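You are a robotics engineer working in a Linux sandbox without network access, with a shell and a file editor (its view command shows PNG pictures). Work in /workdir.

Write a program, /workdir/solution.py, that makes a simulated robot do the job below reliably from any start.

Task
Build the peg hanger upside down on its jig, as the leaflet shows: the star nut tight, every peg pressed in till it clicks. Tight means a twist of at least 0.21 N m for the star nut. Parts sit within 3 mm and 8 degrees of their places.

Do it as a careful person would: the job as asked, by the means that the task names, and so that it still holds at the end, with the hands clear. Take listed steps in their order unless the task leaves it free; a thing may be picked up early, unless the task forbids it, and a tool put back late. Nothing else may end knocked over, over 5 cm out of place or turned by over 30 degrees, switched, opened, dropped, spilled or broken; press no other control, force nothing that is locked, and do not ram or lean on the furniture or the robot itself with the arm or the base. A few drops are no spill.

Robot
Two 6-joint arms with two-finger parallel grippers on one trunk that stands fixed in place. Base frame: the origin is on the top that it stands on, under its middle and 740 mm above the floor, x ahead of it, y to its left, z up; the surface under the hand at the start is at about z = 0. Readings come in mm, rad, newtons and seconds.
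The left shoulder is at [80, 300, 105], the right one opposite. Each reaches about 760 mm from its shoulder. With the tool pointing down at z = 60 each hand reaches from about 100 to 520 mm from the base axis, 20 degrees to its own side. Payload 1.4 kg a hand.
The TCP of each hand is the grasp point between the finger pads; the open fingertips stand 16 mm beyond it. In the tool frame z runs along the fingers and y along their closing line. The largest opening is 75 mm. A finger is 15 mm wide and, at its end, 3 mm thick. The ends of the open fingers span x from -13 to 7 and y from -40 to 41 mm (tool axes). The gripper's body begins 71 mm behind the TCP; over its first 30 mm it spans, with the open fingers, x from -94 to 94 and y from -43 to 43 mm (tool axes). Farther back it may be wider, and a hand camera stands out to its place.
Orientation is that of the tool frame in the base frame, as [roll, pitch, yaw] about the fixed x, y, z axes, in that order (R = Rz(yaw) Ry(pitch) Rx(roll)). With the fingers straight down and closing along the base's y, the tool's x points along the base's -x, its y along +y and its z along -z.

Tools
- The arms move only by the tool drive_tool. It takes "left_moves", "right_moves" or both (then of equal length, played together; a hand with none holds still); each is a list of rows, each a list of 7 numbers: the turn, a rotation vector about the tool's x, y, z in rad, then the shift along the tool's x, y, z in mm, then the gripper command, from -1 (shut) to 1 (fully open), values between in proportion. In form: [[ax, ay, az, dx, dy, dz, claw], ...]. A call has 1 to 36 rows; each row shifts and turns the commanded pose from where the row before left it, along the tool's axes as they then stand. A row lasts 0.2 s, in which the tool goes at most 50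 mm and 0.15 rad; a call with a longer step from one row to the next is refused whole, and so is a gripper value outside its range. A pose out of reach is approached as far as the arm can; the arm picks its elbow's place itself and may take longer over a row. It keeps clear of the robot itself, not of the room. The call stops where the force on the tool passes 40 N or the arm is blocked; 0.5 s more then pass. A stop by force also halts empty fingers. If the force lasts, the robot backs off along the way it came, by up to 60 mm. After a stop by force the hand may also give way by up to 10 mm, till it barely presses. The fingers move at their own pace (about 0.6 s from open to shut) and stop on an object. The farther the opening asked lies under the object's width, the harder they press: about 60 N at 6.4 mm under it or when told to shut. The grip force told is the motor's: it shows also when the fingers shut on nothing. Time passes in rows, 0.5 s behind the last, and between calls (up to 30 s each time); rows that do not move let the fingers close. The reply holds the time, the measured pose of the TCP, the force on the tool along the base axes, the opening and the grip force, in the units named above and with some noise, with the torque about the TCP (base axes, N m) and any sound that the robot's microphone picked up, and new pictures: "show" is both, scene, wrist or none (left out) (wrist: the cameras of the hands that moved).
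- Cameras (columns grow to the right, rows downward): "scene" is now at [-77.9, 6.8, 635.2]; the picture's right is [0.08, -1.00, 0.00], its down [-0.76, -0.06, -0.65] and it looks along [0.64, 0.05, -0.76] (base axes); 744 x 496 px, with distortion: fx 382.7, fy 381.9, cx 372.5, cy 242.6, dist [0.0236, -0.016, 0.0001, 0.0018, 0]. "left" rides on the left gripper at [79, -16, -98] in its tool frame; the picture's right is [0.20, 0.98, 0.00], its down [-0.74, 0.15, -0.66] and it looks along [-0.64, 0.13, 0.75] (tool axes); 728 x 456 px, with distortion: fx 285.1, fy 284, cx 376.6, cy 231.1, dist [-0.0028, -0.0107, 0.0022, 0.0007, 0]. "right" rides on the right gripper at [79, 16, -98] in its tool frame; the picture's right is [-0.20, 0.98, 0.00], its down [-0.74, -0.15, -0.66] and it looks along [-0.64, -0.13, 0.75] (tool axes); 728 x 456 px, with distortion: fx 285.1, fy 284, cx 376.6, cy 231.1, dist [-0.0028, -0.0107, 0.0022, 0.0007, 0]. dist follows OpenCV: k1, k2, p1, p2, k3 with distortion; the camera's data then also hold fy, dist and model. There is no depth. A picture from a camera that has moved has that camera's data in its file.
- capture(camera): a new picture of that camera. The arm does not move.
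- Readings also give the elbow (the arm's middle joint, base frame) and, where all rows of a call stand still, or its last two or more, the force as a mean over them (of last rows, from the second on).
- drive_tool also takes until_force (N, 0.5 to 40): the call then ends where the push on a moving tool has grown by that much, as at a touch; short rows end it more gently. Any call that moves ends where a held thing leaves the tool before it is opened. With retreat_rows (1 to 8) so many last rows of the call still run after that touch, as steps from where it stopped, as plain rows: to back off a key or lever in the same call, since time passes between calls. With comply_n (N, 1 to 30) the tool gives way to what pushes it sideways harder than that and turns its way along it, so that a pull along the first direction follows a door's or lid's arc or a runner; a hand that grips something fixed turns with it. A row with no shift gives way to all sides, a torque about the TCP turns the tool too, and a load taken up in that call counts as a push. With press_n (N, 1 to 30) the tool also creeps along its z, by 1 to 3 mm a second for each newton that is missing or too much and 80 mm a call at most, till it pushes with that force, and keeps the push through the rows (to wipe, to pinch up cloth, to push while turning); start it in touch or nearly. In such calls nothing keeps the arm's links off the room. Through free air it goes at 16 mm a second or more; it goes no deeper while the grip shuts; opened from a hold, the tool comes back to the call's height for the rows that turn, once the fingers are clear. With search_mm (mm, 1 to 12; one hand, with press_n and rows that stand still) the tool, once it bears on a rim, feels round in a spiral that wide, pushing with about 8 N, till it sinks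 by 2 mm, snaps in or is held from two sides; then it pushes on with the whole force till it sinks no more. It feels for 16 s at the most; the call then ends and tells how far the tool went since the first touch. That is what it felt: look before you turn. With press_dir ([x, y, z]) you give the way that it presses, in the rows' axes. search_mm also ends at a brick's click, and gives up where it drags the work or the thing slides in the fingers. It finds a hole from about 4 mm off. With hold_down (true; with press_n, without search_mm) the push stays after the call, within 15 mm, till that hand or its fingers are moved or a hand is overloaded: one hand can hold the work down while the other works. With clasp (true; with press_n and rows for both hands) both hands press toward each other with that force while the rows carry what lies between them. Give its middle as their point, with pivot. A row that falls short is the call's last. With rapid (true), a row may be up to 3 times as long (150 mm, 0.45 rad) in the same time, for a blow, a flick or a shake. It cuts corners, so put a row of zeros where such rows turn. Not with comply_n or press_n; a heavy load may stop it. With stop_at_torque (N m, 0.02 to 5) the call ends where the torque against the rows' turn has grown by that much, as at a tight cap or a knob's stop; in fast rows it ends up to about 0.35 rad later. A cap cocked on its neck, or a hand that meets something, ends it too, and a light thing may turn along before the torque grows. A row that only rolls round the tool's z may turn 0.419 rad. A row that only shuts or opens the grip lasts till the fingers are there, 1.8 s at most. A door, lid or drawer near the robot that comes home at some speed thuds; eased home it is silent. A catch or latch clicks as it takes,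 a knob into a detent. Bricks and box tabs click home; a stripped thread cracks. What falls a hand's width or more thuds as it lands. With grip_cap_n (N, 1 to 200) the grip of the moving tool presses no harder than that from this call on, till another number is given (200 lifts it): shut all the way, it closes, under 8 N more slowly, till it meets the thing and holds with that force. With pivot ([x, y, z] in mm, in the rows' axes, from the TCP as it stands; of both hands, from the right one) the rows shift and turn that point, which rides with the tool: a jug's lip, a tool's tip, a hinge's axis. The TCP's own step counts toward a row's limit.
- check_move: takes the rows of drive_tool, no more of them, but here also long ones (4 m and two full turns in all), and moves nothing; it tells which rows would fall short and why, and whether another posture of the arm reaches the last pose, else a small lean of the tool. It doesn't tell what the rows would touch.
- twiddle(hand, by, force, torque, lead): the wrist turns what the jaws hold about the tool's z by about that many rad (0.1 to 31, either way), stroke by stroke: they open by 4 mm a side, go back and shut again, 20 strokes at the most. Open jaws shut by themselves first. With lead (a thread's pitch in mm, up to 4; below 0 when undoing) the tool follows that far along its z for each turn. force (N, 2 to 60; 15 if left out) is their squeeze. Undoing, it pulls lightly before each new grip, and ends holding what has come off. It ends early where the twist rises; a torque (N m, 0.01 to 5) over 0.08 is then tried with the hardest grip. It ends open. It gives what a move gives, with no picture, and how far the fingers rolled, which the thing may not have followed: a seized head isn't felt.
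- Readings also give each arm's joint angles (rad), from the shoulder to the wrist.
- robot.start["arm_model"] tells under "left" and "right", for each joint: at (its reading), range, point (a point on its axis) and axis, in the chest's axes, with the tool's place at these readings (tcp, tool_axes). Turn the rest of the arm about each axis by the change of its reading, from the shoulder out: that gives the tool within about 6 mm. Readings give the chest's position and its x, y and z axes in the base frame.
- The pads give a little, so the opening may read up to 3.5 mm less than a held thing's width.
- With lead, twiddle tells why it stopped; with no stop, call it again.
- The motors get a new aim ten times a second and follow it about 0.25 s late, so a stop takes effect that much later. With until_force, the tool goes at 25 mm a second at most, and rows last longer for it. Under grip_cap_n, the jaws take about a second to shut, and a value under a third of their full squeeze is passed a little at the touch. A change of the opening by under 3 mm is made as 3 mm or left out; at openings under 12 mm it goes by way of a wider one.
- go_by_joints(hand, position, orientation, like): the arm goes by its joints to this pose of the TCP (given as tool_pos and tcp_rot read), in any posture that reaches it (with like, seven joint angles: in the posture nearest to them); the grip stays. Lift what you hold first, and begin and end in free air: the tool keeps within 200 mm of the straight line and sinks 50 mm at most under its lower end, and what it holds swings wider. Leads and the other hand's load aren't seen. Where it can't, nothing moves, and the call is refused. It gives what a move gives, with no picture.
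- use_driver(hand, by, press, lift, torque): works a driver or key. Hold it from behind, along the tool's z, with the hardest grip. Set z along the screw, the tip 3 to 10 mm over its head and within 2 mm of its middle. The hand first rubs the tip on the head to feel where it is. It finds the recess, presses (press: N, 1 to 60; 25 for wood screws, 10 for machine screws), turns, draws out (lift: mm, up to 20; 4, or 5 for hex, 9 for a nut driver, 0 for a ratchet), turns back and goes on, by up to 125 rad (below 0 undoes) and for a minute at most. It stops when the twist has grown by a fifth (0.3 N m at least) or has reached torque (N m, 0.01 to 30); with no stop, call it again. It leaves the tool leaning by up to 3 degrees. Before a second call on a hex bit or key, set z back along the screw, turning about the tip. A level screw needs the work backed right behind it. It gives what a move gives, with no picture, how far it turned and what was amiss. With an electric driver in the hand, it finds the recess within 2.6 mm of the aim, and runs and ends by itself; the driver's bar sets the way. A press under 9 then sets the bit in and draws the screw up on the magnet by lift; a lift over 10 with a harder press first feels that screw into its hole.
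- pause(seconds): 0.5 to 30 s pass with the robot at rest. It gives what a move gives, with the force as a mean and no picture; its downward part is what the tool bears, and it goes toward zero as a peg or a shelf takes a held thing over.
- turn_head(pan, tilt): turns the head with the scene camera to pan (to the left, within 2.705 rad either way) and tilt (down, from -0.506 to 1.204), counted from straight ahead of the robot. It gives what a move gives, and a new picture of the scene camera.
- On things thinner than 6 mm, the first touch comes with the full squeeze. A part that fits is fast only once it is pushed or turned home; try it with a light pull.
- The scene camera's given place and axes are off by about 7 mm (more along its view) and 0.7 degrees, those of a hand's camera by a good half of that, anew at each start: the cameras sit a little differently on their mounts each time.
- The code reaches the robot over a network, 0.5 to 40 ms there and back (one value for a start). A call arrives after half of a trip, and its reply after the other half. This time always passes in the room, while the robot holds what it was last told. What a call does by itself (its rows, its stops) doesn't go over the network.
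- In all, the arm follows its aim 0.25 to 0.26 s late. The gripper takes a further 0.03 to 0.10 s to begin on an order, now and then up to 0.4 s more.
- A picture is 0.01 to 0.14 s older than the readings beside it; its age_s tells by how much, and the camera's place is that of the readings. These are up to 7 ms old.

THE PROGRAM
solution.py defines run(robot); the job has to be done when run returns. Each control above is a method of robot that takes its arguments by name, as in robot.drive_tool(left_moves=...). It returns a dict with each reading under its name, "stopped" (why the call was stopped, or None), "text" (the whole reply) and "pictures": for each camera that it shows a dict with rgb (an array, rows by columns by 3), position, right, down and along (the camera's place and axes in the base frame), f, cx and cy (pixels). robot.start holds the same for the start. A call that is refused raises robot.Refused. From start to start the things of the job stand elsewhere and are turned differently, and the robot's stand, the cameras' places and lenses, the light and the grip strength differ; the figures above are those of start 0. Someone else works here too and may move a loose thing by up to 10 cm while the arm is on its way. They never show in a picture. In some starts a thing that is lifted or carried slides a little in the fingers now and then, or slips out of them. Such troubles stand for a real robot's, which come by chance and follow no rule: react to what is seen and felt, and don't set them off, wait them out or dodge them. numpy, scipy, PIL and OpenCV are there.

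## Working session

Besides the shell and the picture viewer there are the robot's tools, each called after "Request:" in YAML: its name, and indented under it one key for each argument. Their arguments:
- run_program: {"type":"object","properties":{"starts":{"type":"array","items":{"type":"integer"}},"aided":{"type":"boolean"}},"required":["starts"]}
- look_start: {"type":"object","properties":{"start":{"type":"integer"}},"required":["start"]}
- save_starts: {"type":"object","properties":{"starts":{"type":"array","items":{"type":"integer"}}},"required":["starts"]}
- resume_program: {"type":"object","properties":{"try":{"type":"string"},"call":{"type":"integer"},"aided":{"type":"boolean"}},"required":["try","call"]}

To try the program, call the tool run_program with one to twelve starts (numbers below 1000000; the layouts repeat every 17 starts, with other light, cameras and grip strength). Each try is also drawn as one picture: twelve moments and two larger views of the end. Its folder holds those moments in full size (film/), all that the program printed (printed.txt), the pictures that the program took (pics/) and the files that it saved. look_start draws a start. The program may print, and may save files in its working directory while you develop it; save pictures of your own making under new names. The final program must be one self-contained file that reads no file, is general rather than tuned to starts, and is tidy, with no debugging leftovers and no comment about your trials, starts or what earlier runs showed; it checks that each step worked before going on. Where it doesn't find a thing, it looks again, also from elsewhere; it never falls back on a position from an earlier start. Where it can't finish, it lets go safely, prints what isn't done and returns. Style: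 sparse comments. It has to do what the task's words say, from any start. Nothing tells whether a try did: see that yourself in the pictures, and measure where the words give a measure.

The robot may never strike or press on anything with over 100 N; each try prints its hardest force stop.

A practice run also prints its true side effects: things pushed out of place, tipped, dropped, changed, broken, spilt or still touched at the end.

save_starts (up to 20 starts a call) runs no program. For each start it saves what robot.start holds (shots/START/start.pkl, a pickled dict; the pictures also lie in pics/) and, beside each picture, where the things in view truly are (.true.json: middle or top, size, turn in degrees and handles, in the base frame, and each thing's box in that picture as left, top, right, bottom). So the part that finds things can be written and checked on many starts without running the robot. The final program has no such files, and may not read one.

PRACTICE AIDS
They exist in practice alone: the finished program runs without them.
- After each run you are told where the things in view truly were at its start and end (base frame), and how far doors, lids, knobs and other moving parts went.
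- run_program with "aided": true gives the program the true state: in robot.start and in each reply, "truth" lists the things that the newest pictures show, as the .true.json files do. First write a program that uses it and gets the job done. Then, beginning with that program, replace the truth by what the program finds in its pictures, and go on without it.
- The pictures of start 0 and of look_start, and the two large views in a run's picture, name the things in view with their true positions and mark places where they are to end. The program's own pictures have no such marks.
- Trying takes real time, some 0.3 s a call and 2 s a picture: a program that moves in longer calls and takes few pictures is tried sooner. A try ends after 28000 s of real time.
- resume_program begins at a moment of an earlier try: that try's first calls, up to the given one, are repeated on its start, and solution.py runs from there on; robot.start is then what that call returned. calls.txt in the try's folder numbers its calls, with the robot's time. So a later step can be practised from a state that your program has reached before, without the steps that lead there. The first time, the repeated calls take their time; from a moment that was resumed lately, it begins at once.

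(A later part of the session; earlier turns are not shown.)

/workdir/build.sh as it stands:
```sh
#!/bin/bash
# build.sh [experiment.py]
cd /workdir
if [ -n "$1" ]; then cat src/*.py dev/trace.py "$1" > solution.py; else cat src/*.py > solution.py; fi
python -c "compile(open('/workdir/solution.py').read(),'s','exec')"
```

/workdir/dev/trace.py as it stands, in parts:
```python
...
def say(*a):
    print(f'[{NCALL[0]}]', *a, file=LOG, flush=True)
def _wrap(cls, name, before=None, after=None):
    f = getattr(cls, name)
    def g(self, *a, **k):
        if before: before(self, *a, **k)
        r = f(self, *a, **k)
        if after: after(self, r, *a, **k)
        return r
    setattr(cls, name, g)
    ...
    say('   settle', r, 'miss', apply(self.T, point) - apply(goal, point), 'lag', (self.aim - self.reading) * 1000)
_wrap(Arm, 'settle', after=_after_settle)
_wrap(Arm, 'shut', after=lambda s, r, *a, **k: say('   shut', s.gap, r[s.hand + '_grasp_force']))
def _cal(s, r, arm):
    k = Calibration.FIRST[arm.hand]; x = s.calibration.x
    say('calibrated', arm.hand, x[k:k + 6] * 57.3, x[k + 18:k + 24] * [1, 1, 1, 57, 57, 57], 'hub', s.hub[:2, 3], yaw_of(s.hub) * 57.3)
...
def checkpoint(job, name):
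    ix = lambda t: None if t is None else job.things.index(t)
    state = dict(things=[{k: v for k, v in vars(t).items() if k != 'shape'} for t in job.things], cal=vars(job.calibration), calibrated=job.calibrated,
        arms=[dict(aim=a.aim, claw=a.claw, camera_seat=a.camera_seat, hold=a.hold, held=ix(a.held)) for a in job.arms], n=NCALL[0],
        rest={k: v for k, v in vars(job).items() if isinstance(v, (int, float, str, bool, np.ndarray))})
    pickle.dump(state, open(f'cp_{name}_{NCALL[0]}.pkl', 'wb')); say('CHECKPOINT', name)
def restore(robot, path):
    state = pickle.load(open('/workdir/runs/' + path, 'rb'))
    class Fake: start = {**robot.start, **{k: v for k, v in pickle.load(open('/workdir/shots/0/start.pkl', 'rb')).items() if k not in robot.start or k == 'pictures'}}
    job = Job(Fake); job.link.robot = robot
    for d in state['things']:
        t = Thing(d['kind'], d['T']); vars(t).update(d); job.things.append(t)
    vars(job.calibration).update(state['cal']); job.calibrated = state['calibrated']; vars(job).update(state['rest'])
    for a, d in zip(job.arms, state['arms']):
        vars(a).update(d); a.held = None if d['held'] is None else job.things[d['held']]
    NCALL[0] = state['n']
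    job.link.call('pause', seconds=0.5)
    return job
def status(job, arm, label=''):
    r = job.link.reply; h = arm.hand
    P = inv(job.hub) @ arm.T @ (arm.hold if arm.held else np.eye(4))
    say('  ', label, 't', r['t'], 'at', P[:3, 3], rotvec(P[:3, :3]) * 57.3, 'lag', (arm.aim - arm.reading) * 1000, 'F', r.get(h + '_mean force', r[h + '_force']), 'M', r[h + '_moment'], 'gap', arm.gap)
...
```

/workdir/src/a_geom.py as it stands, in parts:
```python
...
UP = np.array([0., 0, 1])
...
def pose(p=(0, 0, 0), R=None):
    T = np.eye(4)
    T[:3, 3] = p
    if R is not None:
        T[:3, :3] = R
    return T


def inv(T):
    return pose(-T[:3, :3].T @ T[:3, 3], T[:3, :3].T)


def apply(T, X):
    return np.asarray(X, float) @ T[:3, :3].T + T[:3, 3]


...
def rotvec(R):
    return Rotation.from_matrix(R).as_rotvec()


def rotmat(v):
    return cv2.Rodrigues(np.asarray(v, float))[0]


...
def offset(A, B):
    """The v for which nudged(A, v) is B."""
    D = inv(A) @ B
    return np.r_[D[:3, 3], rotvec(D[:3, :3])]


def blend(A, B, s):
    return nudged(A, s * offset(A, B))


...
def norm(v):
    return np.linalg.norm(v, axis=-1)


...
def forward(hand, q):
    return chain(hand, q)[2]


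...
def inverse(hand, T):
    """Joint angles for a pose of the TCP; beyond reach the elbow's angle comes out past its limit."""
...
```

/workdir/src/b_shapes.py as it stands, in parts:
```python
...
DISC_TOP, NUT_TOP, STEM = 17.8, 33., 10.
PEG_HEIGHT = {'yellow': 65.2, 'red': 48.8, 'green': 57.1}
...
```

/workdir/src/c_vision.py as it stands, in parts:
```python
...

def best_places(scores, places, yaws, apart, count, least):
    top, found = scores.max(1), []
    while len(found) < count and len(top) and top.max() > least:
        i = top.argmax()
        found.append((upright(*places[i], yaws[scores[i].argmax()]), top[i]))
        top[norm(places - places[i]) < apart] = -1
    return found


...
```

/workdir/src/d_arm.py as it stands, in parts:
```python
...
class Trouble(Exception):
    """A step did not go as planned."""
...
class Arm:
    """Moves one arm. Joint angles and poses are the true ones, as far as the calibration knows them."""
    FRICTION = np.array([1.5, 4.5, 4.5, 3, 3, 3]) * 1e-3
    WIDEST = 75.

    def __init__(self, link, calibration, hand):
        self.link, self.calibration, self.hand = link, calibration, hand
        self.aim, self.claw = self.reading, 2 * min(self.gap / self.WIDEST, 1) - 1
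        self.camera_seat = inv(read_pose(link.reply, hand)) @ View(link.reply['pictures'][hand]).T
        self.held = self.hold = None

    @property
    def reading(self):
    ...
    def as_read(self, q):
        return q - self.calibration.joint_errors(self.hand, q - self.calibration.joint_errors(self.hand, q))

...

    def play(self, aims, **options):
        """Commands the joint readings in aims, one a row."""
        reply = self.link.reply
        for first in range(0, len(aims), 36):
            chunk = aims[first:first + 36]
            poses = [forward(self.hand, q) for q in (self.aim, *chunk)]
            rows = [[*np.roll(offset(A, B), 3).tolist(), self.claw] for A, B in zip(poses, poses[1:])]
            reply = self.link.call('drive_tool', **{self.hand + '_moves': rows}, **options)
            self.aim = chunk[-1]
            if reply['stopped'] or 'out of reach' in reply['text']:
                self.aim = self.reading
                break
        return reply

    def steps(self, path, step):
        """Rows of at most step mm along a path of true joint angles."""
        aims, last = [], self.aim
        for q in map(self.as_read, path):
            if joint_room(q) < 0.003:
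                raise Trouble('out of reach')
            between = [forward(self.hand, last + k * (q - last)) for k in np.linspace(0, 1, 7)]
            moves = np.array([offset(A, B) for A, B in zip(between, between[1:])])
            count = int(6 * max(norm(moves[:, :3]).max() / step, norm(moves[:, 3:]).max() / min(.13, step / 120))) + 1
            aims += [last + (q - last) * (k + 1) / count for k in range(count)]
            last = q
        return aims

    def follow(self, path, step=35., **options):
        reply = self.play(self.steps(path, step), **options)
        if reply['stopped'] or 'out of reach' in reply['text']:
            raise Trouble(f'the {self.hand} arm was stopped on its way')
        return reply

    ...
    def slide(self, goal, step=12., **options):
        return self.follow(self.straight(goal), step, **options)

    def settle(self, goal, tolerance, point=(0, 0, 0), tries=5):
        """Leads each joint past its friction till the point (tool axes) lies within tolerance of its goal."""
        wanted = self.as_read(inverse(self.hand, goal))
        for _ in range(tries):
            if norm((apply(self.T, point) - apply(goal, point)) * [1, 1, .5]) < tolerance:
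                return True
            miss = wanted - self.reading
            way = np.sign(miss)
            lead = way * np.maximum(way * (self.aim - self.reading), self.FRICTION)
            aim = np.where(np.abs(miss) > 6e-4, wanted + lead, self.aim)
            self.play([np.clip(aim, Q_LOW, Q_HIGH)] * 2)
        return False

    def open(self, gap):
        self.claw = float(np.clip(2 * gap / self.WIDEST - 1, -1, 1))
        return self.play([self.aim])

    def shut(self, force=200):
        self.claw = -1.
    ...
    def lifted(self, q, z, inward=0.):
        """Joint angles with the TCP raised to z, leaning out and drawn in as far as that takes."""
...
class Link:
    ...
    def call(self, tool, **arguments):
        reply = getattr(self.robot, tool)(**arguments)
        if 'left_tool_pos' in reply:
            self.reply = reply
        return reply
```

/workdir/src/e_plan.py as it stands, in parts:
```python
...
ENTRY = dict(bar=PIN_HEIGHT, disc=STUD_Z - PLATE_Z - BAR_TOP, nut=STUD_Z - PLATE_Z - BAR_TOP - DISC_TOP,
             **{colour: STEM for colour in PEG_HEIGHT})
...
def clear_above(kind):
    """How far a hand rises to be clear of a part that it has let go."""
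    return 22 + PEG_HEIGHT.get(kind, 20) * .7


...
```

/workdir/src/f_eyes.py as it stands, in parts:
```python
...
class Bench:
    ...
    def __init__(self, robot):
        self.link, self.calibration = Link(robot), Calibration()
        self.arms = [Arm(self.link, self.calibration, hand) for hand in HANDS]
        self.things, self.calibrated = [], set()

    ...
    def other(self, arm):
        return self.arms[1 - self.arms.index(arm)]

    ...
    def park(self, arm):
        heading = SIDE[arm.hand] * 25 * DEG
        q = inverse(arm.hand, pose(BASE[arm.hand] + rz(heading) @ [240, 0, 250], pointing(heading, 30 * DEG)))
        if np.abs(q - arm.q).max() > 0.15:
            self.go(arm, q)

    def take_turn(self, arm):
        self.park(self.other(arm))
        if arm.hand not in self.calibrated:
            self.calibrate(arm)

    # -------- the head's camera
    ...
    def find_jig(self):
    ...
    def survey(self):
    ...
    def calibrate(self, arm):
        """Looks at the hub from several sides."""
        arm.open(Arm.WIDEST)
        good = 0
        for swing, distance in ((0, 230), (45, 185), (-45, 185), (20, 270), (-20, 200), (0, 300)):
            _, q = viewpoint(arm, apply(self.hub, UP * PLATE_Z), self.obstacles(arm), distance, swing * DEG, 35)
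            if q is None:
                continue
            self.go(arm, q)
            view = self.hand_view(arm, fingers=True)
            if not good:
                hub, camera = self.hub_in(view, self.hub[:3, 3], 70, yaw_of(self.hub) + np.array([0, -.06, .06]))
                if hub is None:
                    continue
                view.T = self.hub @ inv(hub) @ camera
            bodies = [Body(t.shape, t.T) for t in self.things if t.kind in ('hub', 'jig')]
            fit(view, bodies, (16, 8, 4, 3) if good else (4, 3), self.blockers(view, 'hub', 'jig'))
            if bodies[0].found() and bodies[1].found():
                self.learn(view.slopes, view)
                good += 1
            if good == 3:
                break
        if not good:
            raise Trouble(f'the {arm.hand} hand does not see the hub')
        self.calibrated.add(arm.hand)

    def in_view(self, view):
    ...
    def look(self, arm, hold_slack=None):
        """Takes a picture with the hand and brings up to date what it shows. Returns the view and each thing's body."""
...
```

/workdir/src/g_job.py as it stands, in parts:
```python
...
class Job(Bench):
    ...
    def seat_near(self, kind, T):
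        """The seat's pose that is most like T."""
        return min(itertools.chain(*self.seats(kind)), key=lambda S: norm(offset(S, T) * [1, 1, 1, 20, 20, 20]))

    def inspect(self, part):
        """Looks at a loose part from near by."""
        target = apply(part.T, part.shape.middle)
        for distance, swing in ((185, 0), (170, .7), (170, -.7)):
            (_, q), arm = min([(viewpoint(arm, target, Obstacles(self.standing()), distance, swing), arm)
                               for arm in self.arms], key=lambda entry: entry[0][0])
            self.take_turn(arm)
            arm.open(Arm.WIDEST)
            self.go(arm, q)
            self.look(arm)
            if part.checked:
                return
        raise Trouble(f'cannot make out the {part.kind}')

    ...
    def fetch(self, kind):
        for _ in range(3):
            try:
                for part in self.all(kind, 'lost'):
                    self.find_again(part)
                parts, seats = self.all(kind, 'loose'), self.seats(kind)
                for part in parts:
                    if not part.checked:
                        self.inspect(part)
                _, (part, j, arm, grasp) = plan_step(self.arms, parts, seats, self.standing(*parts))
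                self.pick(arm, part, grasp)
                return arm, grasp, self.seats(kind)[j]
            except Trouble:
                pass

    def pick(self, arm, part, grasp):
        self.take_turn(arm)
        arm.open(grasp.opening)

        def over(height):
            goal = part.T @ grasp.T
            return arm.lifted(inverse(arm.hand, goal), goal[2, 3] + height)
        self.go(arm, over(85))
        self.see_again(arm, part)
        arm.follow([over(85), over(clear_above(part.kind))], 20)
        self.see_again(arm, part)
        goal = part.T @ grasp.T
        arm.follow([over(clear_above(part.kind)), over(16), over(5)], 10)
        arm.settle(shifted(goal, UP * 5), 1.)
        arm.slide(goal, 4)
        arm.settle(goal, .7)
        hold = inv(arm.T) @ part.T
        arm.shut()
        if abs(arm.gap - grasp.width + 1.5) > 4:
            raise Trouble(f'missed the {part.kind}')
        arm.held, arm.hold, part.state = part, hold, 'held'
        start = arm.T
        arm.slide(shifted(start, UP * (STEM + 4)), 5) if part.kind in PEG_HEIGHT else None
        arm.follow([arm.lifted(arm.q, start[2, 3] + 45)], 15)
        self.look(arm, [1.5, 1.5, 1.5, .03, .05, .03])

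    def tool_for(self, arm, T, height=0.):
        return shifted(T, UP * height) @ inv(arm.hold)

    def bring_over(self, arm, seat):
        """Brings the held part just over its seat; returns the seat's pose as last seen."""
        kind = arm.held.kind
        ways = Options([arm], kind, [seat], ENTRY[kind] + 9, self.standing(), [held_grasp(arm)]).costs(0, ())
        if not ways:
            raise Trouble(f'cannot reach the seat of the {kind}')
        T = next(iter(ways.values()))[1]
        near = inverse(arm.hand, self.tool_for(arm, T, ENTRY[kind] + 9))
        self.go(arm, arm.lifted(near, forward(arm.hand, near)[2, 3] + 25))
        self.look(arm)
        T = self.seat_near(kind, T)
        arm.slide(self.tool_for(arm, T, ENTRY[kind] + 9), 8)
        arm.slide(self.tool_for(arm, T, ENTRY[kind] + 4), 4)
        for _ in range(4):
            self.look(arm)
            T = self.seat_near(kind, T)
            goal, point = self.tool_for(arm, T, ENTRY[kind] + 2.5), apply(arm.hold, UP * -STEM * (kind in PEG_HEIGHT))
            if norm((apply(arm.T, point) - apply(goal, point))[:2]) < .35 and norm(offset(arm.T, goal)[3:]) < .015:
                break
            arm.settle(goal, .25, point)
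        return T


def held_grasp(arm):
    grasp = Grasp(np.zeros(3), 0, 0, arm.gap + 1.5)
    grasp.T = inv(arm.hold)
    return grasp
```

```bash
cd /workdir; python - <<'EOF'
import re
p='src/d_arm.py'; s=open(p).read()
s=s.replace("""    FRICTION = np.array([1.5, 4.5, 4.5, 3, 3, 3]) * 1e-3
    WIDEST = 75.
""","""    WIDEST = 75.
""")
s=s.replace("""        self.aim, self.claw = self.reading, 2 * min(self.gap / self.WIDEST, 1) - 1
""","""        self.aim = self.wanted = self.reading
        self.claw = 2 * min(self.gap / self.WIDEST, 1) - 1
""")
a=s.index("    def play(self"); b=s.index("    def steps(self")
s=s[:a]+'''    def play(self, aims, **options):
        """Commands the joint readings in aims, one a row."""
        reply = self.link.reply
        for first in range(0, len(aims), 36):
            chunk = aims[first:first + 36]
            poses = [forward(self.hand, q) for q in (self.aim, *chunk)]
            rows = [[*np.roll(offset(A, B), 3).tolist(), self.claw] for A, B in zip(poses, poses[1:])]
            reply = self.link.call('drive_tool', **{self.hand + '_moves': rows}, **options)
            self.aim = self.wanted = chunk[-1]
            if reply['stopped'] or 'out of reach' in reply['text']:
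                self.aim = self.wanted = self.reading
                break
        if self.held and self.claw < 0 and ('left the tool' in reply['text'] or self.gap < 5):
            part, self.held = self.held, None
            part.T, part.state = self.T @ self.hold, 'lost'
            raise Trouble(f'the {part.kind} slipped out of the {self.hand} hand')
        return reply

'''+s[b:]
a=s.index("    def settle(self"); b=s.index("    def open(self")
s=s[:a]+'''    def track(self, goal, gain=.6, upward=1.):
        """A small step to a goal. The command leads by more, the more the steps before fell short."""
        wanted, aimed, now = (forward(self.hand, q) for q in (self.wanted, self.aim, self.reading))
        lead = apart(wanted, aimed) + gain * apart(now, wanted) * [1, 1, upward, 1, 1, 1]
        lead = np.clip(lead, -self.MOST_LEAD, self.MOST_LEAD)
        reply = self.follow([inverse(self.hand, pose(goal[:3, 3] + lead[:3], rotmat(lead[3:]) @ goal[:3, :3]))], 8)
        self.wanted = self.as_read(inverse(self.hand, goal))
        return reply

    def settle(self, goal, tolerance, point=(0, 0, 0), tries=6):
        """Steps till the point (tool axes) lies within tolerance of its goal; half of a miss in height counts."""
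        for _ in range(tries):
            if norm((apply(self.T, point) - apply(goal, point)) * [1, 1, .5]) < tolerance:
                return True
            self.track(goal, .8)
        return False

'''+s[b:]
s=s.replace("    WIDEST = 75.\n","    WIDEST, MOST_LEAD = 75., np.array([4, 4, 5, .03, .03, .03])\n")
s=s.replace('''        return self.play([self.aim])

    def shut''','''        return self.play([self.aim])

    def shut''')
open(p,'w').write(s)
p='src/a_geom.py'; s=open(p).read()
s=s.replace('''def blend(A''','''def apart(A, B):
    """The shift and the turn from A to B, in the room's axes."""
    return np.r_[B[:3, 3] - A[:3, 3], rotvec(B[:3, :3] @ A[:3, :3].T)]


def blend(A''')
open(p,'w').write(s)
p='src/c_vision.py'; s=open(p).read()
s=s.replace("yaws, apart, count, least","yaws, spacing, count, least").replace("places[i]) < apart]","places[i]) < spacing]")
open(p,'w').write(s)

p='src/g_job.py'; s=open(p).read()
a=s.index("        arm.follow([over(clear_above(part.kind)), over(16)"); b=s.index("        hold = inv(arm.T) @ part.T")
s=s[:a]+'''        arm.follow([over(clear_above(part.kind)), over(13)], 10)
        for height in (8, 4, 0):
            arm.track(forward(arm.hand, over(height)))
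        arm.settle(goal, .9)
'''+s[b:]
a=s.index("        arm.slide(self.tool_for(arm, T, ENTRY[kind] + 9), 8)"); b=s.index("def held_grasp")
s=s[:a]+'''        arm.slide(self.tool_for(arm, T, ENTRY[kind] + 12), 8)
        for height in (9, 6.5, 4):
            arm.track(self.tool_for(arm, T, ENTRY[kind] + height))
        return self.aim_at(arm, T)

    def aim_at(self, arm, T):
        kind = arm.held.kind
        self.look(arm)
        T = self.seat_near(kind, T)
        goal, point = self.tool_for(arm, T, ENTRY[kind] + 3), apply(arm.hold, UP * -STEM * (kind in PEG_HEIGHT))
        arm.track(goal)
        arm.settle(goal, .6, point)
        return T

    def height(self, arm, T):
        return (arm.T @ arm.hold - T)[2, 3]

    def lower(self, arm, T):
        """Lowers the held part over its pin or stud; tells whether it went all the way."""
        entry = ENTRY[arm.held.kind]
        for height in [entry + 1, entry - 1.5, entry - 4, *np.arange(entry - 7, 0, -5), -1, -2.5]:
            arm.track(self.tool_for(arm, T, height), .4, upward=0)
            if self.height(arm, T) > max(height, 0) + 4:
                return False
        return self.height(arm, T) < 2

    def let_go(self, arm):
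        part, arm.held = arm.held, None
        part.T, part.state = arm.T @ arm.hold, 'placed'
        arm.open(arm.gap + 18)
        arm.follow([arm.lifted(arm.q, arm.T[2, 3] + z) for z in (10, clear_above(part.kind) + 15)], 10)


'''+s[b:]
s=s.replace("""                _, (part, j, arm, grasp) = plan_step""","""                _, (part, j, arm, grasp) = plan_step""")
open(p,'w').write(s)

p='dev/trace.py'; s=open(p).read()
s=s.replace("_wrap(Arm, 'settle', after=_after_settle)","""_wrap(Arm, 'settle', after=_after_settle)
def _after_track(self, r, goal, *a, **k):
    say('      track miss', apart(goal, self.T) * [1, 1, 1, 57, 57, 57], 'lead', apart(forward(self.hand, self.wanted), forward(self.hand, self.aim))[:3], 'F', np.array(r[self.hand + '_force']))
_wrap(Arm, 'track', after=_after_track)""")
s=s.replace("dict(aim=a.aim, claw","dict(aim=a.aim, wanted=a.wanted, claw")
s=s.replace("        vars(a).update(d); a.held","        a.wanted = d['aim']; vars(a).update(d); a.held")
open(p,'w').write(s)
EOF
cat > dev/e3.py <<'EOF'
def experiment(robot):
    job = Job(robot); job.find_jig()
    for arm in job.arms: job.park(arm)
    job.survey()
    for kind in ['bar'] * 4 + ['disc']:
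        arm, grasp, seat = job.fetch(kind); part = arm.held
        T = job.bring_over(arm, seat)
        say('lower', job.lower(arm, T)); status(job, arm)
        job.let_go(arm)
        job.look(arm); say('placed', offset(T, part.T) * [1, 1, 1, 57, 57, 57])
    checkpoint(job, 'disc')
    arm, grasp, seat = job.fetch('nut')
    T = job.bring_over(arm, seat)
    checkpoint(job, 'nut')
EOF
./build.sh dev/e3.py
```

```text
(no output)
```

Request:
run_program:
  starts: [0]

```text
start 0: the program ran to its end; ended at 261 s after 231 calls; force stops 0; side effects: none; picture: runs/009_start0/film.png
truly, at the start (base frame, mm): hanger arm middle [262.0, 235.0, 9.0], turned 8.0 degrees; hanger arm middle [332.0, 318.0, 9.0], turned 25.0 degrees; hanger arm middle [323.0, 397.0, 9.0], turned -178.0 degrees; hanger arm middle [254.0, 465.0, 9.0], turned -10.0 degrees; lock disc middle [459.0, 315.0, 9.0], turned -89.0 degrees; large yellow peg middle [167.0, -239.0, 43.0], turned -92.0 degrees; small red peg middle [169.0, -187.0, 34.0], turned -92.0 degrees; large yellow peg middle [221.0, -189.0, 43.0], turned -92.0 degrees; small red peg middle [165.0, -290.0, 34.0], turned -92.0 degrees; large yellow peg middle [273.0, -191.0, 43.0], turned -92.0 degrees; small red peg middle [219.0, -241.0, 34.0], turned -92.0 degrees; large yellow peg middle [269.0, -295.0, 43.0], turned -92.0 degrees; small red peg middle [271.0, -243.0, 34.0], turned -92.0 degrees; star nut middle [405.0, -138.0, 17.0], turned -66.0 degrees; green peg middle [217.0, -293.0, 39.0], turned -92.0 degrees; peg stand middle [219.0, -241.0, 8.0], turned -92.0 degrees
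truly, at the end (base frame, mm): hanger arm middle [382.0, 113.0, 102.0], turned 45.0 degrees; hanger arm middle [383.0, -13.0, 102.0], turned -45.0 degrees; hanger arm middle [256.0, 114.0, 102.0], turned 135.0 degrees; hanger arm middle [256.0, -13.0, 102.0], turned -135.0 degrees; lock disc middle [319.0, 49.0, 116.0], turned -79.0 degrees; large yellow peg middle [167.0, -239.0, 43.0], turned -92.0 degrees; small red peg middle [169.0, -187.0, 34.0], turned -92.0 degrees; large yellow peg middle [221.0, -189.0, 43.0], turned -92.0 degrees; small red peg middle [165.0, -290.0, 34.0], turned -92.0 degrees; large yellow peg middle [273.0, -191.0, 43.0], turned -92.0 degrees; small red peg middle [219.0, -241.0, 34.0], turned -92.0 degrees; large yellow peg middle [269.0, -295.0, 43.0], turned -92.0 degrees; small red peg middle [271.0, -243.0, 34.0], turned -92.0 degrees; star nut middle [405.0, -138.0, 17.0], turned -66.0 degrees; green peg middle [217.0, -293.0, 39.0], turned -92.0 degrees; hanger hub middle [319.0, 50.0, 72.0], turned -45.0 degrees
Traceback (most recent call last):
  File "solution.py", line 1633, in run
    experiment(robot)
    ~~~~~~~~~~^^^^^^^
  File "solution.py", line 1649, in experiment
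    arm, grasp, seat = job.fetch('nut')
    ^^^^^^^^^^^^^^^^
TypeError: cannot unpack non-iterable NoneType object
```

```bash
cd /workdir; grep -v "track miss" runs/009_start0/trace.txt | cut -c1-200 | tail -75; grep "track miss" runs/009_start0/trace.txt | sed -n 1,45p
```

```text
[73]    settle True miss [-0.5 -0.3 -0.6] lag [ 1.2 -9.8 -0.1 -0.8 -6.3 -1.0]
[80] lower True
[80]     t 87.0 at [  0.8 -27.1  93.6] [ -0.2  -0.0 -89.8] lag [ -0.1  -8.8  16.0 -15.5  -6.4  -3.8] F [5.4, -3.8, 5.9] M [0.18, 0.12, 0.03] gap 15.0
[83] look#13 l cam [ 1.0  0.1  0.0 -0.0  0.2 -0.1] hu:0.68/236 ji:0.66/120 st:0.83/33 ye:0.73/42 ye:0.80/64 ye:0.80/72 re:0.44/37 re:0.77/42 gr:0.70/24 ba:0.83/211 nu:0.90/22
[83] placed [ 0.3  0.1  0.4 -0.0  0.0  0.1]
[83] PICK left bar [213.6 226.1  -0.0] lean 10 at [34.0  0.0 18.5] heading 0 real 80
[86] look#14 l cam [-0.2  0.2 -0.1 -0.0 -0.2 -0.0] hu:0.70/116 ji:0.67/113 ba:0.82/232 ba:0.86/202 di:0.82/76 ba:0.87/148
[88] look#15 l cam [-0.5  0.2  0.1  0.0 -0.1 -0.0] hu:0.62/45 ji:0.69/80 ba:0.80/115 ba:0.81/224 di:0.85/66 ba:0.87/126
[92]    settle True miss [ 0.5 -0.1 -0.5] lag [ 5.8 -4.9  3.7  1.2 -3.1 -2.4]
[93]    shut 15.1 60.4
[95] look#16 l cam [ 0.2  0.1  0.5 -0.0  0.1 -0.1] hu:0.68/46 ji:0.71/101 ba:0.80/121 di:0.86/26 ba:0.87/132 ba*:0.88/169
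[95]       hold moved (tool axes) [-0.0  0.1 -1.0] [0.1 0.1 0.5] part at [ 39.9 209.8  42.4] [  0.4   0.4 -37.3]
[97] look#17 l cam [-1.0 -0.0 -0.0 -0.2  0.2  0.1] hu:0.63/203 ji:0.62/106 ba:0.82/242 ba:0.92/69 di:0.75/18 ba*:0.87/171
[97]       hold moved (tool axes) [ 0.1 -0.1 -0.1] [ 0.2  0.1 -0.1] part at [ 26.4  -0.5 137.4] [-3.7 -0.9 -0.1]
[102] look#18 l cam [-0.4 -0.1  0.1 -0.1  0.0 -0.0] hu:0.64/204 ji:0.74/74 ba:0.82/234 ba:0.84/155 ba*:0.85/167
[102]       hold moved (tool axes) [-0.0 -0.1  0.0] [ 0.2  0.0 -0.2] part at [ 26.0  -0.3 107.9] [0.3 0.0 0.1]
[105]    settle True miss [-0.2  0.4 -0.6] lag [ 3.7 -9.0 -3.7  2.4 -4.3 -1.3]
[112] lower True
[112]     t 116.5 at [26.7  0.1 93.7] [-0.2 -0.1  0.2] lag [ 1.7 -2.4  4.4 -5.9 -2.2 -4.5] F [3.2, -1.5, 3.7] M [-0.05, 0.06, 0.0] gap 15.0
[115] look#19 l cam [-0.4  0.0  0.4 -0.0  0.2 -0.1] hu:0.67/178 ji:0.52/126 ba:0.83/238 ba:0.92/66 ba:0.86/190 di:0.71/13
[115] placed [-0.6  0.2  0.5 -0.2  0.0  0.3]
[115] PICK left bar [204.1 474.4   0.6] lean 5 at [34.5  0.0 18.0] heading 0 real 113
[118] look#20 l cam [-1.2 -0.1  0.1 -0.1 -0.4 -0.5] ji:0.67/21 ba:0.80/42 di:0.81/32 ba:0.86/207
[120] look#21 l cam [-0.0  0.1  0.1 -0.0 -0.0  0.0] ji:0.41/10 di:0.87/18 ba:0.02/231
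[120] TROUBLE the bar is not where it was
[125] look#22 l cam [-0.1 -0.7  1.0  0.2 -0.1 -0.1] ba:0.86/304
[125] PICK left bar [257.7 538.4   0.1] lean 5 at [34.5  0.0 18.0] heading 0 real 126
[128] look#23 l cam [-0.4 -0.4  0.3  0.0 -0.2 -0.2] di:0.85/93 ba:0.88/205
[130] look#24 l cam [-0.4 -0.1 -0.2  0.0 -0.1 -0.1] di:0.86/86 ba:0.82/228
[134]    settle True miss [ 0.1 -0.1  0.9] lag [-1.1  9.3 -2.4  2.9 -0.5  5.6]
[135]    shut 15.1 59.6
[137] look#25 l cam [ 0.0  0.0 -0.0 -0.0  0.0 -0.0] di:0.84/86 ba*:0.88/159
[137]       hold moved (tool axes) [-1.3 -0.2 -2.7] [-0.0  0.0 -0.2] part at [290.8 394.1  43.6] [ -0.1   0.9 -57.1]
[139] look#26 l cam [ 1.8 -0.6 -1.1  0.2  0.0 -0.0] hu:0.68/181 ji:0.69/118 st:0.83/17 ye:0.72/40 ye:0.77/66 re:0.65/36 ba:0.90/113 ba:0.86/261 nu:0.92/15 ba*:0.83/141
[139]       hold moved (tool axes) [ 0.2 -0.0 -0.5] [-0.2  0.4  0.0] part at [-25.0  -3.8 139.6] [ -0.9   6.8 179.9]
[144] look#27 l cam [ 0.3  0.1  0.1  0.1 -0.0  0.0] hu:0.68/208 ji:0.67/91 st:0.82/10 ye:0.66/38 ye:0.76/73 re:0.72/32 ba:0.86/153 ba:0.84/236 ba*:0.85/159
[144]       hold moved (tool axes) [-0.0  0.1 -0.0] [-0.1 -0.1  0.1] part at [-27.2   0.1 108.3] [ -0.1  -0.2 179.9]
[145]    settle True miss [ 0.1  0.3 -0.3] lag [ 4.9 -3.2  1.6 -1.2 -7.5 -3.7]
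[152] lower True
[152]     t 160.1 at [-27.5  -0.3  94.0] [  0.2   0.6 180.0] lag [ 4.6  2.8 10.7 -7.9 -4.7  0.4] F [1.9, -3.9, 6.3] M [0.12, -0.07, -0.06] gap 15.0
[155] look#28 l cam [ 0.4 -0.3 -0.4  0.1  0.0 -0.1] hu:0.70/175 ji:0.62/120 st:0.79/23 ye:0.74/8 ye:0.78/62 re:0.63/34 re:0.75/46 ba:0.90/103 ba:0.87/256 nu:0.85/13 ba:0.87/233
[155] placed [ 0.5  0.1  0.9  0.4 -0.1 -0.2]
[155] PICK left disc [469.3 312.6  -0.3] lean 20 at [-3.0  0.0 23.5] heading 0 real 153
[158] look#29 l cam [-1.2  0.0 -0.8  0.2 -0.2 -0.1] ji:0.57/16 di:0.83/196
[160] look#30 l cam [-0.0  0.3 -0.0 -0.1 -0.0 -0.0] di:0.85/241
[164]    settle True miss [-0.2  0.0  0.4] lag [ 4.6  2.9  4.8 -3.0 -2.7 -1.9]
[165]    shut 24.6 59.7
[167] look#31 l cam [0.0 0.0 0.0 0.0 0.0 0.0] di*:0.83/226
[167]       hold moved (tool axes) [ 0.1 -0.1 -1.1] [0.2 0.2 0.1] part at [283.1  88.3  39.0] [  0.3   0.8 -49.3]
[169] look#32 l cam [ 0.2 -0.1  0.5 -0.0  0.0  0.1] hu:0.72/177 ji:0.79/83 ba:0.86/197 ba:0.84/196 ba:0.74/57 nu:0.77/78 ba:0.91/84 di*:0.83/224
[169]       hold moved (tool axes) [ 0.1 -0.0 -0.1] [0.0 0.2 0.0] part at [ -0.4  -2.8 170.4] [  0.4   0.2 -40.0]
[174] look#33 l cam [ 0.2  0.2  0.1 -0.0 -0.0  0.0] hu:0.75/146 ji:0.76/98 ba:0.86/233 ba:0.83/152 ba:0.74/59 nu:0.84/59 ba:0.89/116 di*:0.83/224
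[174]       hold moved (tool axes) [ 0.0 -0.0 -0.1] [-0.0  0.0  0.1] part at [ -0.2   0.3 144.3] [  0.0  -0.2 -40.2]
[177]    settle True miss [ 0.0 -0.0 -0.6] lag [ 5.3 -2.9 -9.8  7.1 -6.3  0.3]
[188] lower True
[188]     t 197.5 at [  0.2  -0.2 107.5] [ -0.2  -0.1 -40.2] lag [ 2.7 -2.1  8.5 -8.1 -3.4 -2.1] F [1.8, -1.9, 1.4] M [0.06, 0.04, 0.01] gap 24.6
[191] look#34 l cam [ 0.2 -0.1  0.2  0.0 -0.0 -0.0] hu:0.70/124 ji:0.78/116 ba:0.84/157 ba:0.86/160 ba:0.79/115 di:0.78/220 nu:0.84/64 ba:0.90/36
[191] placed [ 0.0 -0.6  1.0 -0.1 -0.1 -0.2]
[191] CHECKPOINT disc
[191] PICK right nut [ 414.9 -138.9   -0.0] lean 20 at [-2.6 -1.5 18.9] heading 30 real 188
[205] TROUBLE the right hand does not see the hub
[205] PICK right nut [ 414.9 -138.9   -0.0] lean 20 at [-2.6 -1.5 18.9] heading 30 real 210
[218] TROUBLE the right hand does not see the hub
[218] PICK right nut [ 414.9 -138.9   -0.0] lean 20 at [-2.6 -1.5 18.9] heading 30 real 227
[231] TROUBLE the right hand does not see the hub
[231] Traceback (most recent call last):
  File "solution.py", line 1633, in run
    experiment(robot)
    ~~~~~~~~~~^^^^^^^
  File "solution.py", line 1649, in experiment
    arm, grasp, seat = job.fetch('nut')
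    ^^^^^^^^^^^^^^^^
TypeError: cannot unpack non-iterable NoneType object

[231] real 241
[24]       track miss [ 0.7 -0.5  0.4  0.1 -0.1  0.0] lead [ 0.0  0.5 -0.8] F [-0.6 -1.3  1.4]
[25]       track miss [-0.1 -0.2  0.8  0.1 -0.1  0.0] lead [-0.4  0.8 -1.0] F [0.4 0.4 1.4]
[26]       track miss [ 0.3 -0.1  0.4  0.1 -0.1  0.0] lead [-0.3  0.8 -1.4] F [ 0.9 -0.6  1.1]
[33]       track miss [ 0.4 -0.2 -0.4  0.1  0.1 -0.1] lead [-0.4 -0.4  1.0] F [ 5.0 -5.2  2.5]
[34]       track miss [ 0.0  0.1 -0.8  0.1  0.1 -0.1] lead [-0.7 -0.3  1.2] F [ 1.7 -1.0 -0.6]
[35]       track miss [ 0.2  0.9 -0.6  0.1  0.1  0.0] lead [-0.7 -0.3  1.6] F [-2.2  1.8 -1.6]
[37]       track miss [-0.2 -1.0 -0.3  0.0 -0.1  0.1] lead [-0.8 -0.8  1.8] F [ 3.8 -3.6  0.8]
[38]       track miss [-0.0 -0.9 -0.4  0.0 -0.1  0.1] lead [-0.7 -0.0  2.0] F [ 0.8 -1.1  0.1]
[39]       track miss [ 0.5 -0.4  0.4 -0.1 -0.2  0.1] lead [-0.7  0.6  2.2] F [ 1.9 -1.5  0.1]
[40]       track miss [-0.0 -0.4  0.2 -0.1 -0.2  0.1] lead [-1.1  0.9  1.8] F [ 1.6 -1.8  1.3]
[41]       track miss [-0.4  0.2  1.1 -0.3  0.2  0.2] lead [-1.1  1.0  1.8] F [ 0.0 -0.7  0.7]
[42]       track miss [-0.6 -0.1  0.8 -0.2  0.1  0.2] lead [-1.0  0.9  1.8] F [ 1.1 -1.3  0.7]
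[43]       track miss [-0.5  0.5  0.6 -0.1  0.2 -0.3] lead [-0.7  0.9  1.8] F [ 2.0 -2.4  1.0]
[44]       track miss [-0.5  0.4  1.8 -0.1  0.1 -0.1] lead [-0.5  0.7  1.8] F [-2.9  2.4 -1.3]
[45]       track miss [-0.5  0.3  1.9 -0.1  0.2 -0.1] lead [-0.4  0.5  1.7] F [ 1.2 -1.4  1.6]
[46]       track miss [-0.6 -0.1  1.7 -0.0 -0.1 -0.2] lead [-0.1  0.4  1.7] F [ 5.5 -3.5  3.6]
[47]       track miss [-0.3  0.3  3.0 -0.0 -0.1 -0.2] lead [0.1 0.4 1.7] F [ 1.3 -1.6  1.2]
[57]       track miss [-0.3 -0.5  0.5 -0.1 -0.1 -0.2] lead [-0.8  0.0 -0.9] F [-0.3  1.0  0.1]
[58]       track miss [ 0.8  0.1 -0.3 -0.1 -0.2 -0.1] lead [-0.6  0.3 -1.1] F [ 0.1 -1.1  2.6]
[59]       track miss [-1.1 -0.1 -0.5 -0.1  0.4  0.2] lead [-1.1  0.3 -0.8] F [-0.6  0.4  0.2]
[60]       track miss [-0.2 -0.2 -0.9 -0.1  0.1  0.2] lead [-0.3  0.4 -0.5] F [1.0 0.0 1.1]
[67]       track miss [ 0.1  0.5 -1.6  0.1  0.1  0.1] lead [-0.1 -0.2  1.9] F [ 8.9 -8.9  4.2]
[68]       track miss [-0.6 -0.2 -1.2  0.3  0.1  0.1] lead [-0.2 -0.5  2.7] F [ 2.5 -2.7  1.9]
[69]       track miss [-0.2 -0.5 -0.4 -0.1 -0.1 -0.1] lead [ 0.2 -0.4  3.3] F [ 1.4 -2.7  0.9]
[71]       track miss [ 0.5 -0.1  0.4  0.0 -0.0 -0.2] lead [ 0.3 -0.1  3.4] F [ 0.6 -0.8 -1.7]
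[72]       track miss [ 0.9  0.8 -0.7  0.0 -0.0  0.2] lead [-0.1 -0.0  3.0] F [ 4.1 -4.2  2.9]
[73]       track miss [-0.4 -0.3 -0.6  0.0 -0.0  0.0] lead [-0.8 -0.6  3.4] F [ 1.0 -1.4 -1.1]
[74]       track miss [ 0.4  0.5  1.0 -0.1 -0.1  0.1] lead [-0.6 -0.6  3.3] F [ 2.7 -3.2  2.2]
[75]       track miss [-1.0  0.3 -0.1  0.1  0.0  0.0] lead [-0.7 -0.7  3.2] F [ 2.8 -1.6  1.2]
[76]       track miss [-0.3 -0.1  0.9  0.0 -0.0  0.1] lead [-0.3 -0.9  3.1] F [ 2.0 -1.8  0.9]
[77]       track miss [-0.2 -0.5 -0.3  0.0 -0.0  0.0] lead [-0.2 -0.8  3.0] F [ 2.6 -1.9  3.2]
[78]       track miss [-0.2 -0.3  0.5  0.1  0.0  0.1] lead [-0.2 -0.6  2.8] F [ 2.9 -1.7  2.2]
[79]       track miss [-0.7 -0.8  1.9 -0.1 -0.1  0.0] lead [-0.1 -0.5  2.7] F [ 8.8 -7.4  4.0]
[80]       track miss [ 0.6  0.6  3.1 -0.1 -0.0  0.2] lead [ 0.1 -0.2  2.6] F [ 5.4 -3.8  5.9]
[90]       track miss [-0.5 -1.0  0.5 -0.1 -0.2 -0.1] lead [-0.6  0.3 -0.3] F [ 0.0 -0.1  2.1]
[91]       track miss [-0.0 -0.1 -0.2  0.1  0.4 -0.0] lead [-0.4  0.9 -0.5] F [-0.2 -0.6  1.0]
[92]       track miss [ 0.5 -0.1 -0.5  0.2  0.0 -0.1] lead [-0.4  0.9 -0.4] F [ 6.7 -1.1  1.6]
[99]       track miss [ 0.0 -0.6  1.2 -0.1 -0.3 -0.0] lead [-0.0 -0.3  0.2] F [ 0.3 -0.3  2.0]
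[100]       track miss [-0.1 -0.4 -0.4 -0.1 -0.1 -0.0] lead [-0.0  0.0 -0.5] F [ 1.1 -1.0  0.6]
[101]       track miss [-0.8 -1.0 -1.2  0.3  0.4 -0.1] lead [-0.0  0.2 -0.2] F [-7.9  5.5 -4.4]
[103]       track miss [ 0.1 -0.3 -2.1  0.1  0.2  0.2] lead [0.4 0.8 0.5] F [ 2.6 -1.9  2.3]
[104]       track miss [ 0.0  0.2 -2.0  0.1  0.3 -0.1] lead [0.3 1.0 2.1] F [ 1.7 -1.5  0.5]
[105]       track miss [-0.1  0.3 -0.5  0.2  0.1 -0.2] lead [0.3 0.8 3.6] F [ 2.0 -2.5 -0.3]
[106]       track miss [ 1.0 -0.1  1.0 -0.0  0.0 -0.1] lead [0.3 0.7 3.5] F [ 1.5 -1.8  1.6]
[107]       track miss [ 0.3  0.2  0.8 -0.0  0.0 -0.1] lead [-0.1  0.7  3.4] F [ 2.9 -2.4  1.0]
```

```bash
cd /workdir; python - <<'EOF'
p='src/f_eyes.py'; s=open(p).read()
s=s.replace("""        self.park(self.other(arm))
        if arm.hand not in self.calibrated:
            self.calibrate(arm)
""","""        self.park(self.other(arm))
""")
s=s.replace("self.things, self.calibrated = [], set()","self.things = []")
s=s.replace("        self.calibrated.add(arm.hand)\n","")
s=s.replace("""        arm.open(Arm.WIDEST)
        good = 0""","""        self.take_turn(arm)
        arm.open(Arm.WIDEST)
        good = 0""")
open(p,'w').write(s)
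p='dev/trace.py'; s=open(p).read()
s=s.replace(" calibrated=job.calibrated,","").replace(" job.calibrated = state['calibrated'];","")
open(p,'w').write(s)
p='dev/e3.py'; s=open(p).read()
s=s.replace("    job.survey()\n","    job.survey()\n    for arm in job.arms[::-1]: job.calibrate(arm)\n")
open(p,'w').write(s)
EOF
./build.sh dev/e3.py
```

```text
(no output)
```

Request:
run_program:
  starts: [0]

```text
start 0: the program ran to its end; ended at 229 s after 208 calls; force stops 0; side effects: hanger nut is still touched; picture: runs/010_start0/film.png
truly, at the start (base frame, mm): hanger arm middle [262.0, 235.0, 9.0], turned 8.0 degrees; hanger arm middle [332.0, 318.0, 9.0], turned 25.0 degrees; hanger arm middle [323.0, 397.0, 9.0], turned -178.0 degrees; hanger arm middle [254.0, 465.0, 9.0], turned -10.0 degrees; lock disc middle [459.0, 315.0, 9.0], turned -89.0 degrees; large yellow peg middle [167.0, -239.0, 43.0], turned -92.0 degrees; small red peg middle [169.0, -187.0, 34.0], turned -92.0 degrees; large yellow peg middle [221.0, -189.0, 43.0], turned -92.0 degrees; small red peg middle [165.0, -290.0, 34.0], turned -92.0 degrees; large yellow peg middle [273.0, -191.0, 43.0], turned -92.0 degrees; small red peg middle [219.0, -241.0, 34.0], turned -92.0 degrees; large yellow peg middle [269.0, -295.0, 43.0], turned -92.0 degrees; small red peg middle [271.0, -243.0, 34.0], turned -92.0 degrees; star nut middle [405.0, -138.0, 17.0], turned -66.0 degrees; green peg middle [217.0, -293.0, 39.0], turned -92.0 degrees; peg stand middle [219.0, -241.0, 8.0], turned -92.0 degrees
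truly, at the end (base frame, mm): hanger arm middle [383.0, 113.0, 102.0], turned 45.0 degrees; hanger arm middle [382.0, -12.0, 102.0], turned -45.0 degrees; hanger arm middle [257.0, 113.0, 102.0], turned 135.0 degrees; hanger arm middle [256.0, -13.0, 102.0], turned -135.0 degrees; lock disc middle [319.0, 49.0, 116.0], turned -78.0 degrees; large yellow peg middle [167.0, -239.0, 43.0], turned -92.0 degrees; small red peg middle [169.0, -187.0, 34.0], turned -92.0 degrees; large yellow peg middle [221.0, -189.0, 43.0], turned -92.0 degrees; small red peg middle [165.0, -290.0, 34.0], turned -92.0 degrees; large yellow peg middle [273.0, -191.0, 43.0], turned -92.0 degrees; small red peg middle [219.0, -241.0, 34.0], turned -92.0 degrees; large yellow peg middle [269.0, -295.0, 43.0], turned -92.0 degrees; small red peg middle [271.0, -243.0, 34.0], turned -92.0 degrees; star nut middle [318.0, 48.0, 160.0], turned -95.0 degrees; green peg middle [217.0, -293.0, 39.0], turned -92.0 degrees; hanger hub middle [319.0, 50.0, 72.0], turned -45.0 degrees
```

```bash
cd /workdir; grep -v "track miss" runs/010_start0/trace.txt | cut -c1-200 | egrep -v "look#|hold moved|settle" | tail -45;  grep -v "track miss" runs/010_start0/trace.txt | cut -c1-200 | tail -22
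```

```text
[4] survey [('hub', [322.0, 53.0], 44), ('jig', [322.0, 53.0], 44), ('leaflet', [560.0, 122.0], -2), ('stand', [213.0, -236.0], 88), ('yellow', [264.0, -290.0], 88), ('yellow', [162.0, -234.0], 88), (
[11] calibrated right [ 0.3  0.3  0.2 -2.0 -0.9  0.3] [ 3.1  3.0  9.8 -0.1  0.2 -0.1] hub [330.7  50.1] 44.927888006648175
[19] calibrated left [-0.2 -0.1  0.2 -2.7  0.3 -0.7] [-2.5 -2.8  5.1  0.4 -0.2  0.2] hub [331.1  49.4] 45.077197684680506
[25] PICK left bar [214.6 225.1   0.0] lean 10 at [34.0  0.0 18.5] heading 0 real 38
[35]    shut 15.1 60.9
[56] lower True
[56]     t 71.5 at [26.7  0.0 93.5] [-0.1  0.0 -0.1] lag [ -0.1   2.2  10.4 -13.5   2.1   0.1] F [2.4, -2.2, 4.2] M [-0.08, 0.08, 0.02] gap 15.0
[59] placed [ 0.1  0.3  0.6 -0.1  0.1 -0.1]
[59] PICK left bar [396.4 398.0   0.0] lean 10 at [38.0 -0.0 18.5] heading 180 real 69
[69]    shut 15.1 59.5
[86] lower True
[86]     t 100.2 at [-0.0 26.7 93.8] [-0.2  0.1 90.0] lag [-0.3 -0.0 10.1 -8.5 -0.8 -0.4] F [1.8, -1.8, 2.9] M [0.11, 0.07, -0.04] gap 15.0
[89] placed [-0.3 -0.4  0.8 -0.1  0.2  0.1]
[89] PICK left bar [288.3 292.9   0.0] lean 15 at [33.5  0.0 18.8] heading 0 real 97
[100]    shut 15.1 60.2
[120] lower True
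[120]     t 132.0 at [ -0.6 -26.7  94.2] [ -0.6  -0.6 -90.1] lag [ 1.9  6.9 -0.7 -5.7  0.2 -1.1] F [7.4, -6.6, 4.5] M [0.03, 0.18, 0.05] gap 15.0
[123] placed [-0.3 -0.2  0.7  0.0 -0.3  0.0]
[123] PICK left bar [204.5 474.3   0.5] lean 5 at [34.5  0.0 18.0] heading 0 real 130
[133]    shut 15.0 60.0
[150] lower True
[150]     t 164.1 at [-27.2   0.0  94.2] [  -0.3   -0.4 -180.0] lag [  1.2   3.6  12.3 -13.6   2.9   0.6] F [2.5, -5.4, 4.6] M [0.11, -0.02, 0.0] gap 15.0
[153] placed [ 0.3 -0.2  1.0  0.2 -0.0 -0.1]
[153] PICK left disc [471.9 313.2  -0.2] lean 20 at [-3.0  0.0 23.5] heading 0 real 163
[163]    shut 24.4 59.6
[184] lower True
[184]     t 199.4 at [  0.0  -0.8 107.6] [ -0.5  -0.1 -40.1] lag [-0.3 -0.7 13.1 -8.3  4.0  2.7] F [0.8, -1.3, 3.6] M [0.08, 0.2, -0.02] gap 24.4
[187] placed [ 0.3 -0.6  0.9 -0.2 -0.2 -0.1]
[187] CHECKPOINT disc
[187] PICK right nut [ 416.9 -138.1   -0.1] lean 25 at [-3.0 -1.7 19.0] heading 30 real 203
[198]    shut 31.8 60.2
[208] CHECKPOINT nut
[208] real 228
[172] look#30 l cam [-0.0  0.0  0.1 -0.0  0.1  0.0] hu:0.76/144 ji:0.80/98 ba:0.86/235 ba:0.82/150 ba:0.70/63 nu:0.85/60 ba:0.90/117 di*:0.83/222
[172]       hold moved (tool axes) [-0.0 -0.0 -0.0] [-0.0 -0.0  0.0] part at [ -0.1  -0.0 143.6] [  0.1  -0.1 -40.0]
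[173]    settle True miss [ 0.1  0.4 -0.6] lag [-1.3 -8.7  3.9 -6.2  2.2  0.4]
[184] lower True
[184]     t 199.4 at [  0.0  -0.8 107.6] [ -0.5  -0.1 -40.1] lag [-0.3 -0.7 13.1 -8.3  4.0  2.7] F [0.8, -1.3, 3.6] M [0.08, 0.2, -0.02] gap 24.4
[187] look#31 l cam [-0.0 -0.3 -1.3  0.1 -0.2  0.0] hu:0.69/121 ji:0.80/118 ba:0.85/157 ba:0.86/158 ba:0.81/118 di:0.77/218 nu:0.79/63 ba:0.91/35
[187] placed [ 0.3 -0.6  0.9 -0.2 -0.2 -0.1]
[187] CHECKPOINT disc
[187] PICK right nut [ 416.9 -138.1   -0.1] lean 25 at [-3.0 -1.7 19.0] heading 30 real 203
[191] look#32 r cam [-0.9  2.1 -1.4 -0.5 -0.3 -0.0] hu:0.66/35 ji:0.72/96 ba:0.69/35 ba:0.88/92 ba:0.74/37 di:0.84/18 nu:0.75/172 ba:0.63/51
[193] look#33 r cam [-0.2  0.6 -0.7 -0.0 -0.1  0.0] ji:0.70/47 ba:0.81/34 nu:0.76/194
[197]    settle True miss [-0.3  0.8  0.1] lag [ 1.1  9.0 -0.8 -2.1 -0.2  1.9]
[198]    shut 31.8 60.2
[200] look#34 r cam [-0.1 -0.2 -0.2  0.0 -0.1  0.1] hu:0.59/20 ji:0.71/43 ba:0.12/9 ba:0.74/40 nu*:0.62/150
[200]       hold moved (tool axes) [-1.1  0.2 -0.1] [-0.5  0.7 -0.7] part at [ -73.0 -191.4   41.2] [0.2 1.4 9.6]
[202] look#35 r cam [-0.5 -0.5  0.3  0.2  0.1 -0.2] hu:0.64/73 ji:0.79/121 ba:0.87/194 ba:0.84/200 ba:0.81/13 di:0.78/209 nu*:0.69/151
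[202]       hold moved (tool axes) [-0.0 -0.0  0.2] [-0.1  0.6  0.1] part at [ -2.6   1.1 171.6] [ -0.1   1.1 -19.2]
[207] look#36 r cam [-1.0 -0.2  0.4  0.1  0.0 -0.2] hu:0.71/118 ji:0.80/112 ba:0.87/207 ba:0.85/208 di:0.77/212 ba:0.92/20 nu*:0.69/150
[207]       hold moved (tool axes) [ 0.1  0.0 -0.1] [-0.0  0.1  0.1] part at [ -0.8  -0.5 142.9] [ -0.0  -0.1 -20.1]
[208]    settle True miss [-0.1 -0.5  0.6] lag [ 0.8 -1.5  1.3 -7.1  2.0  0.7]
[208] CHECKPOINT nut
[208] real 228
```

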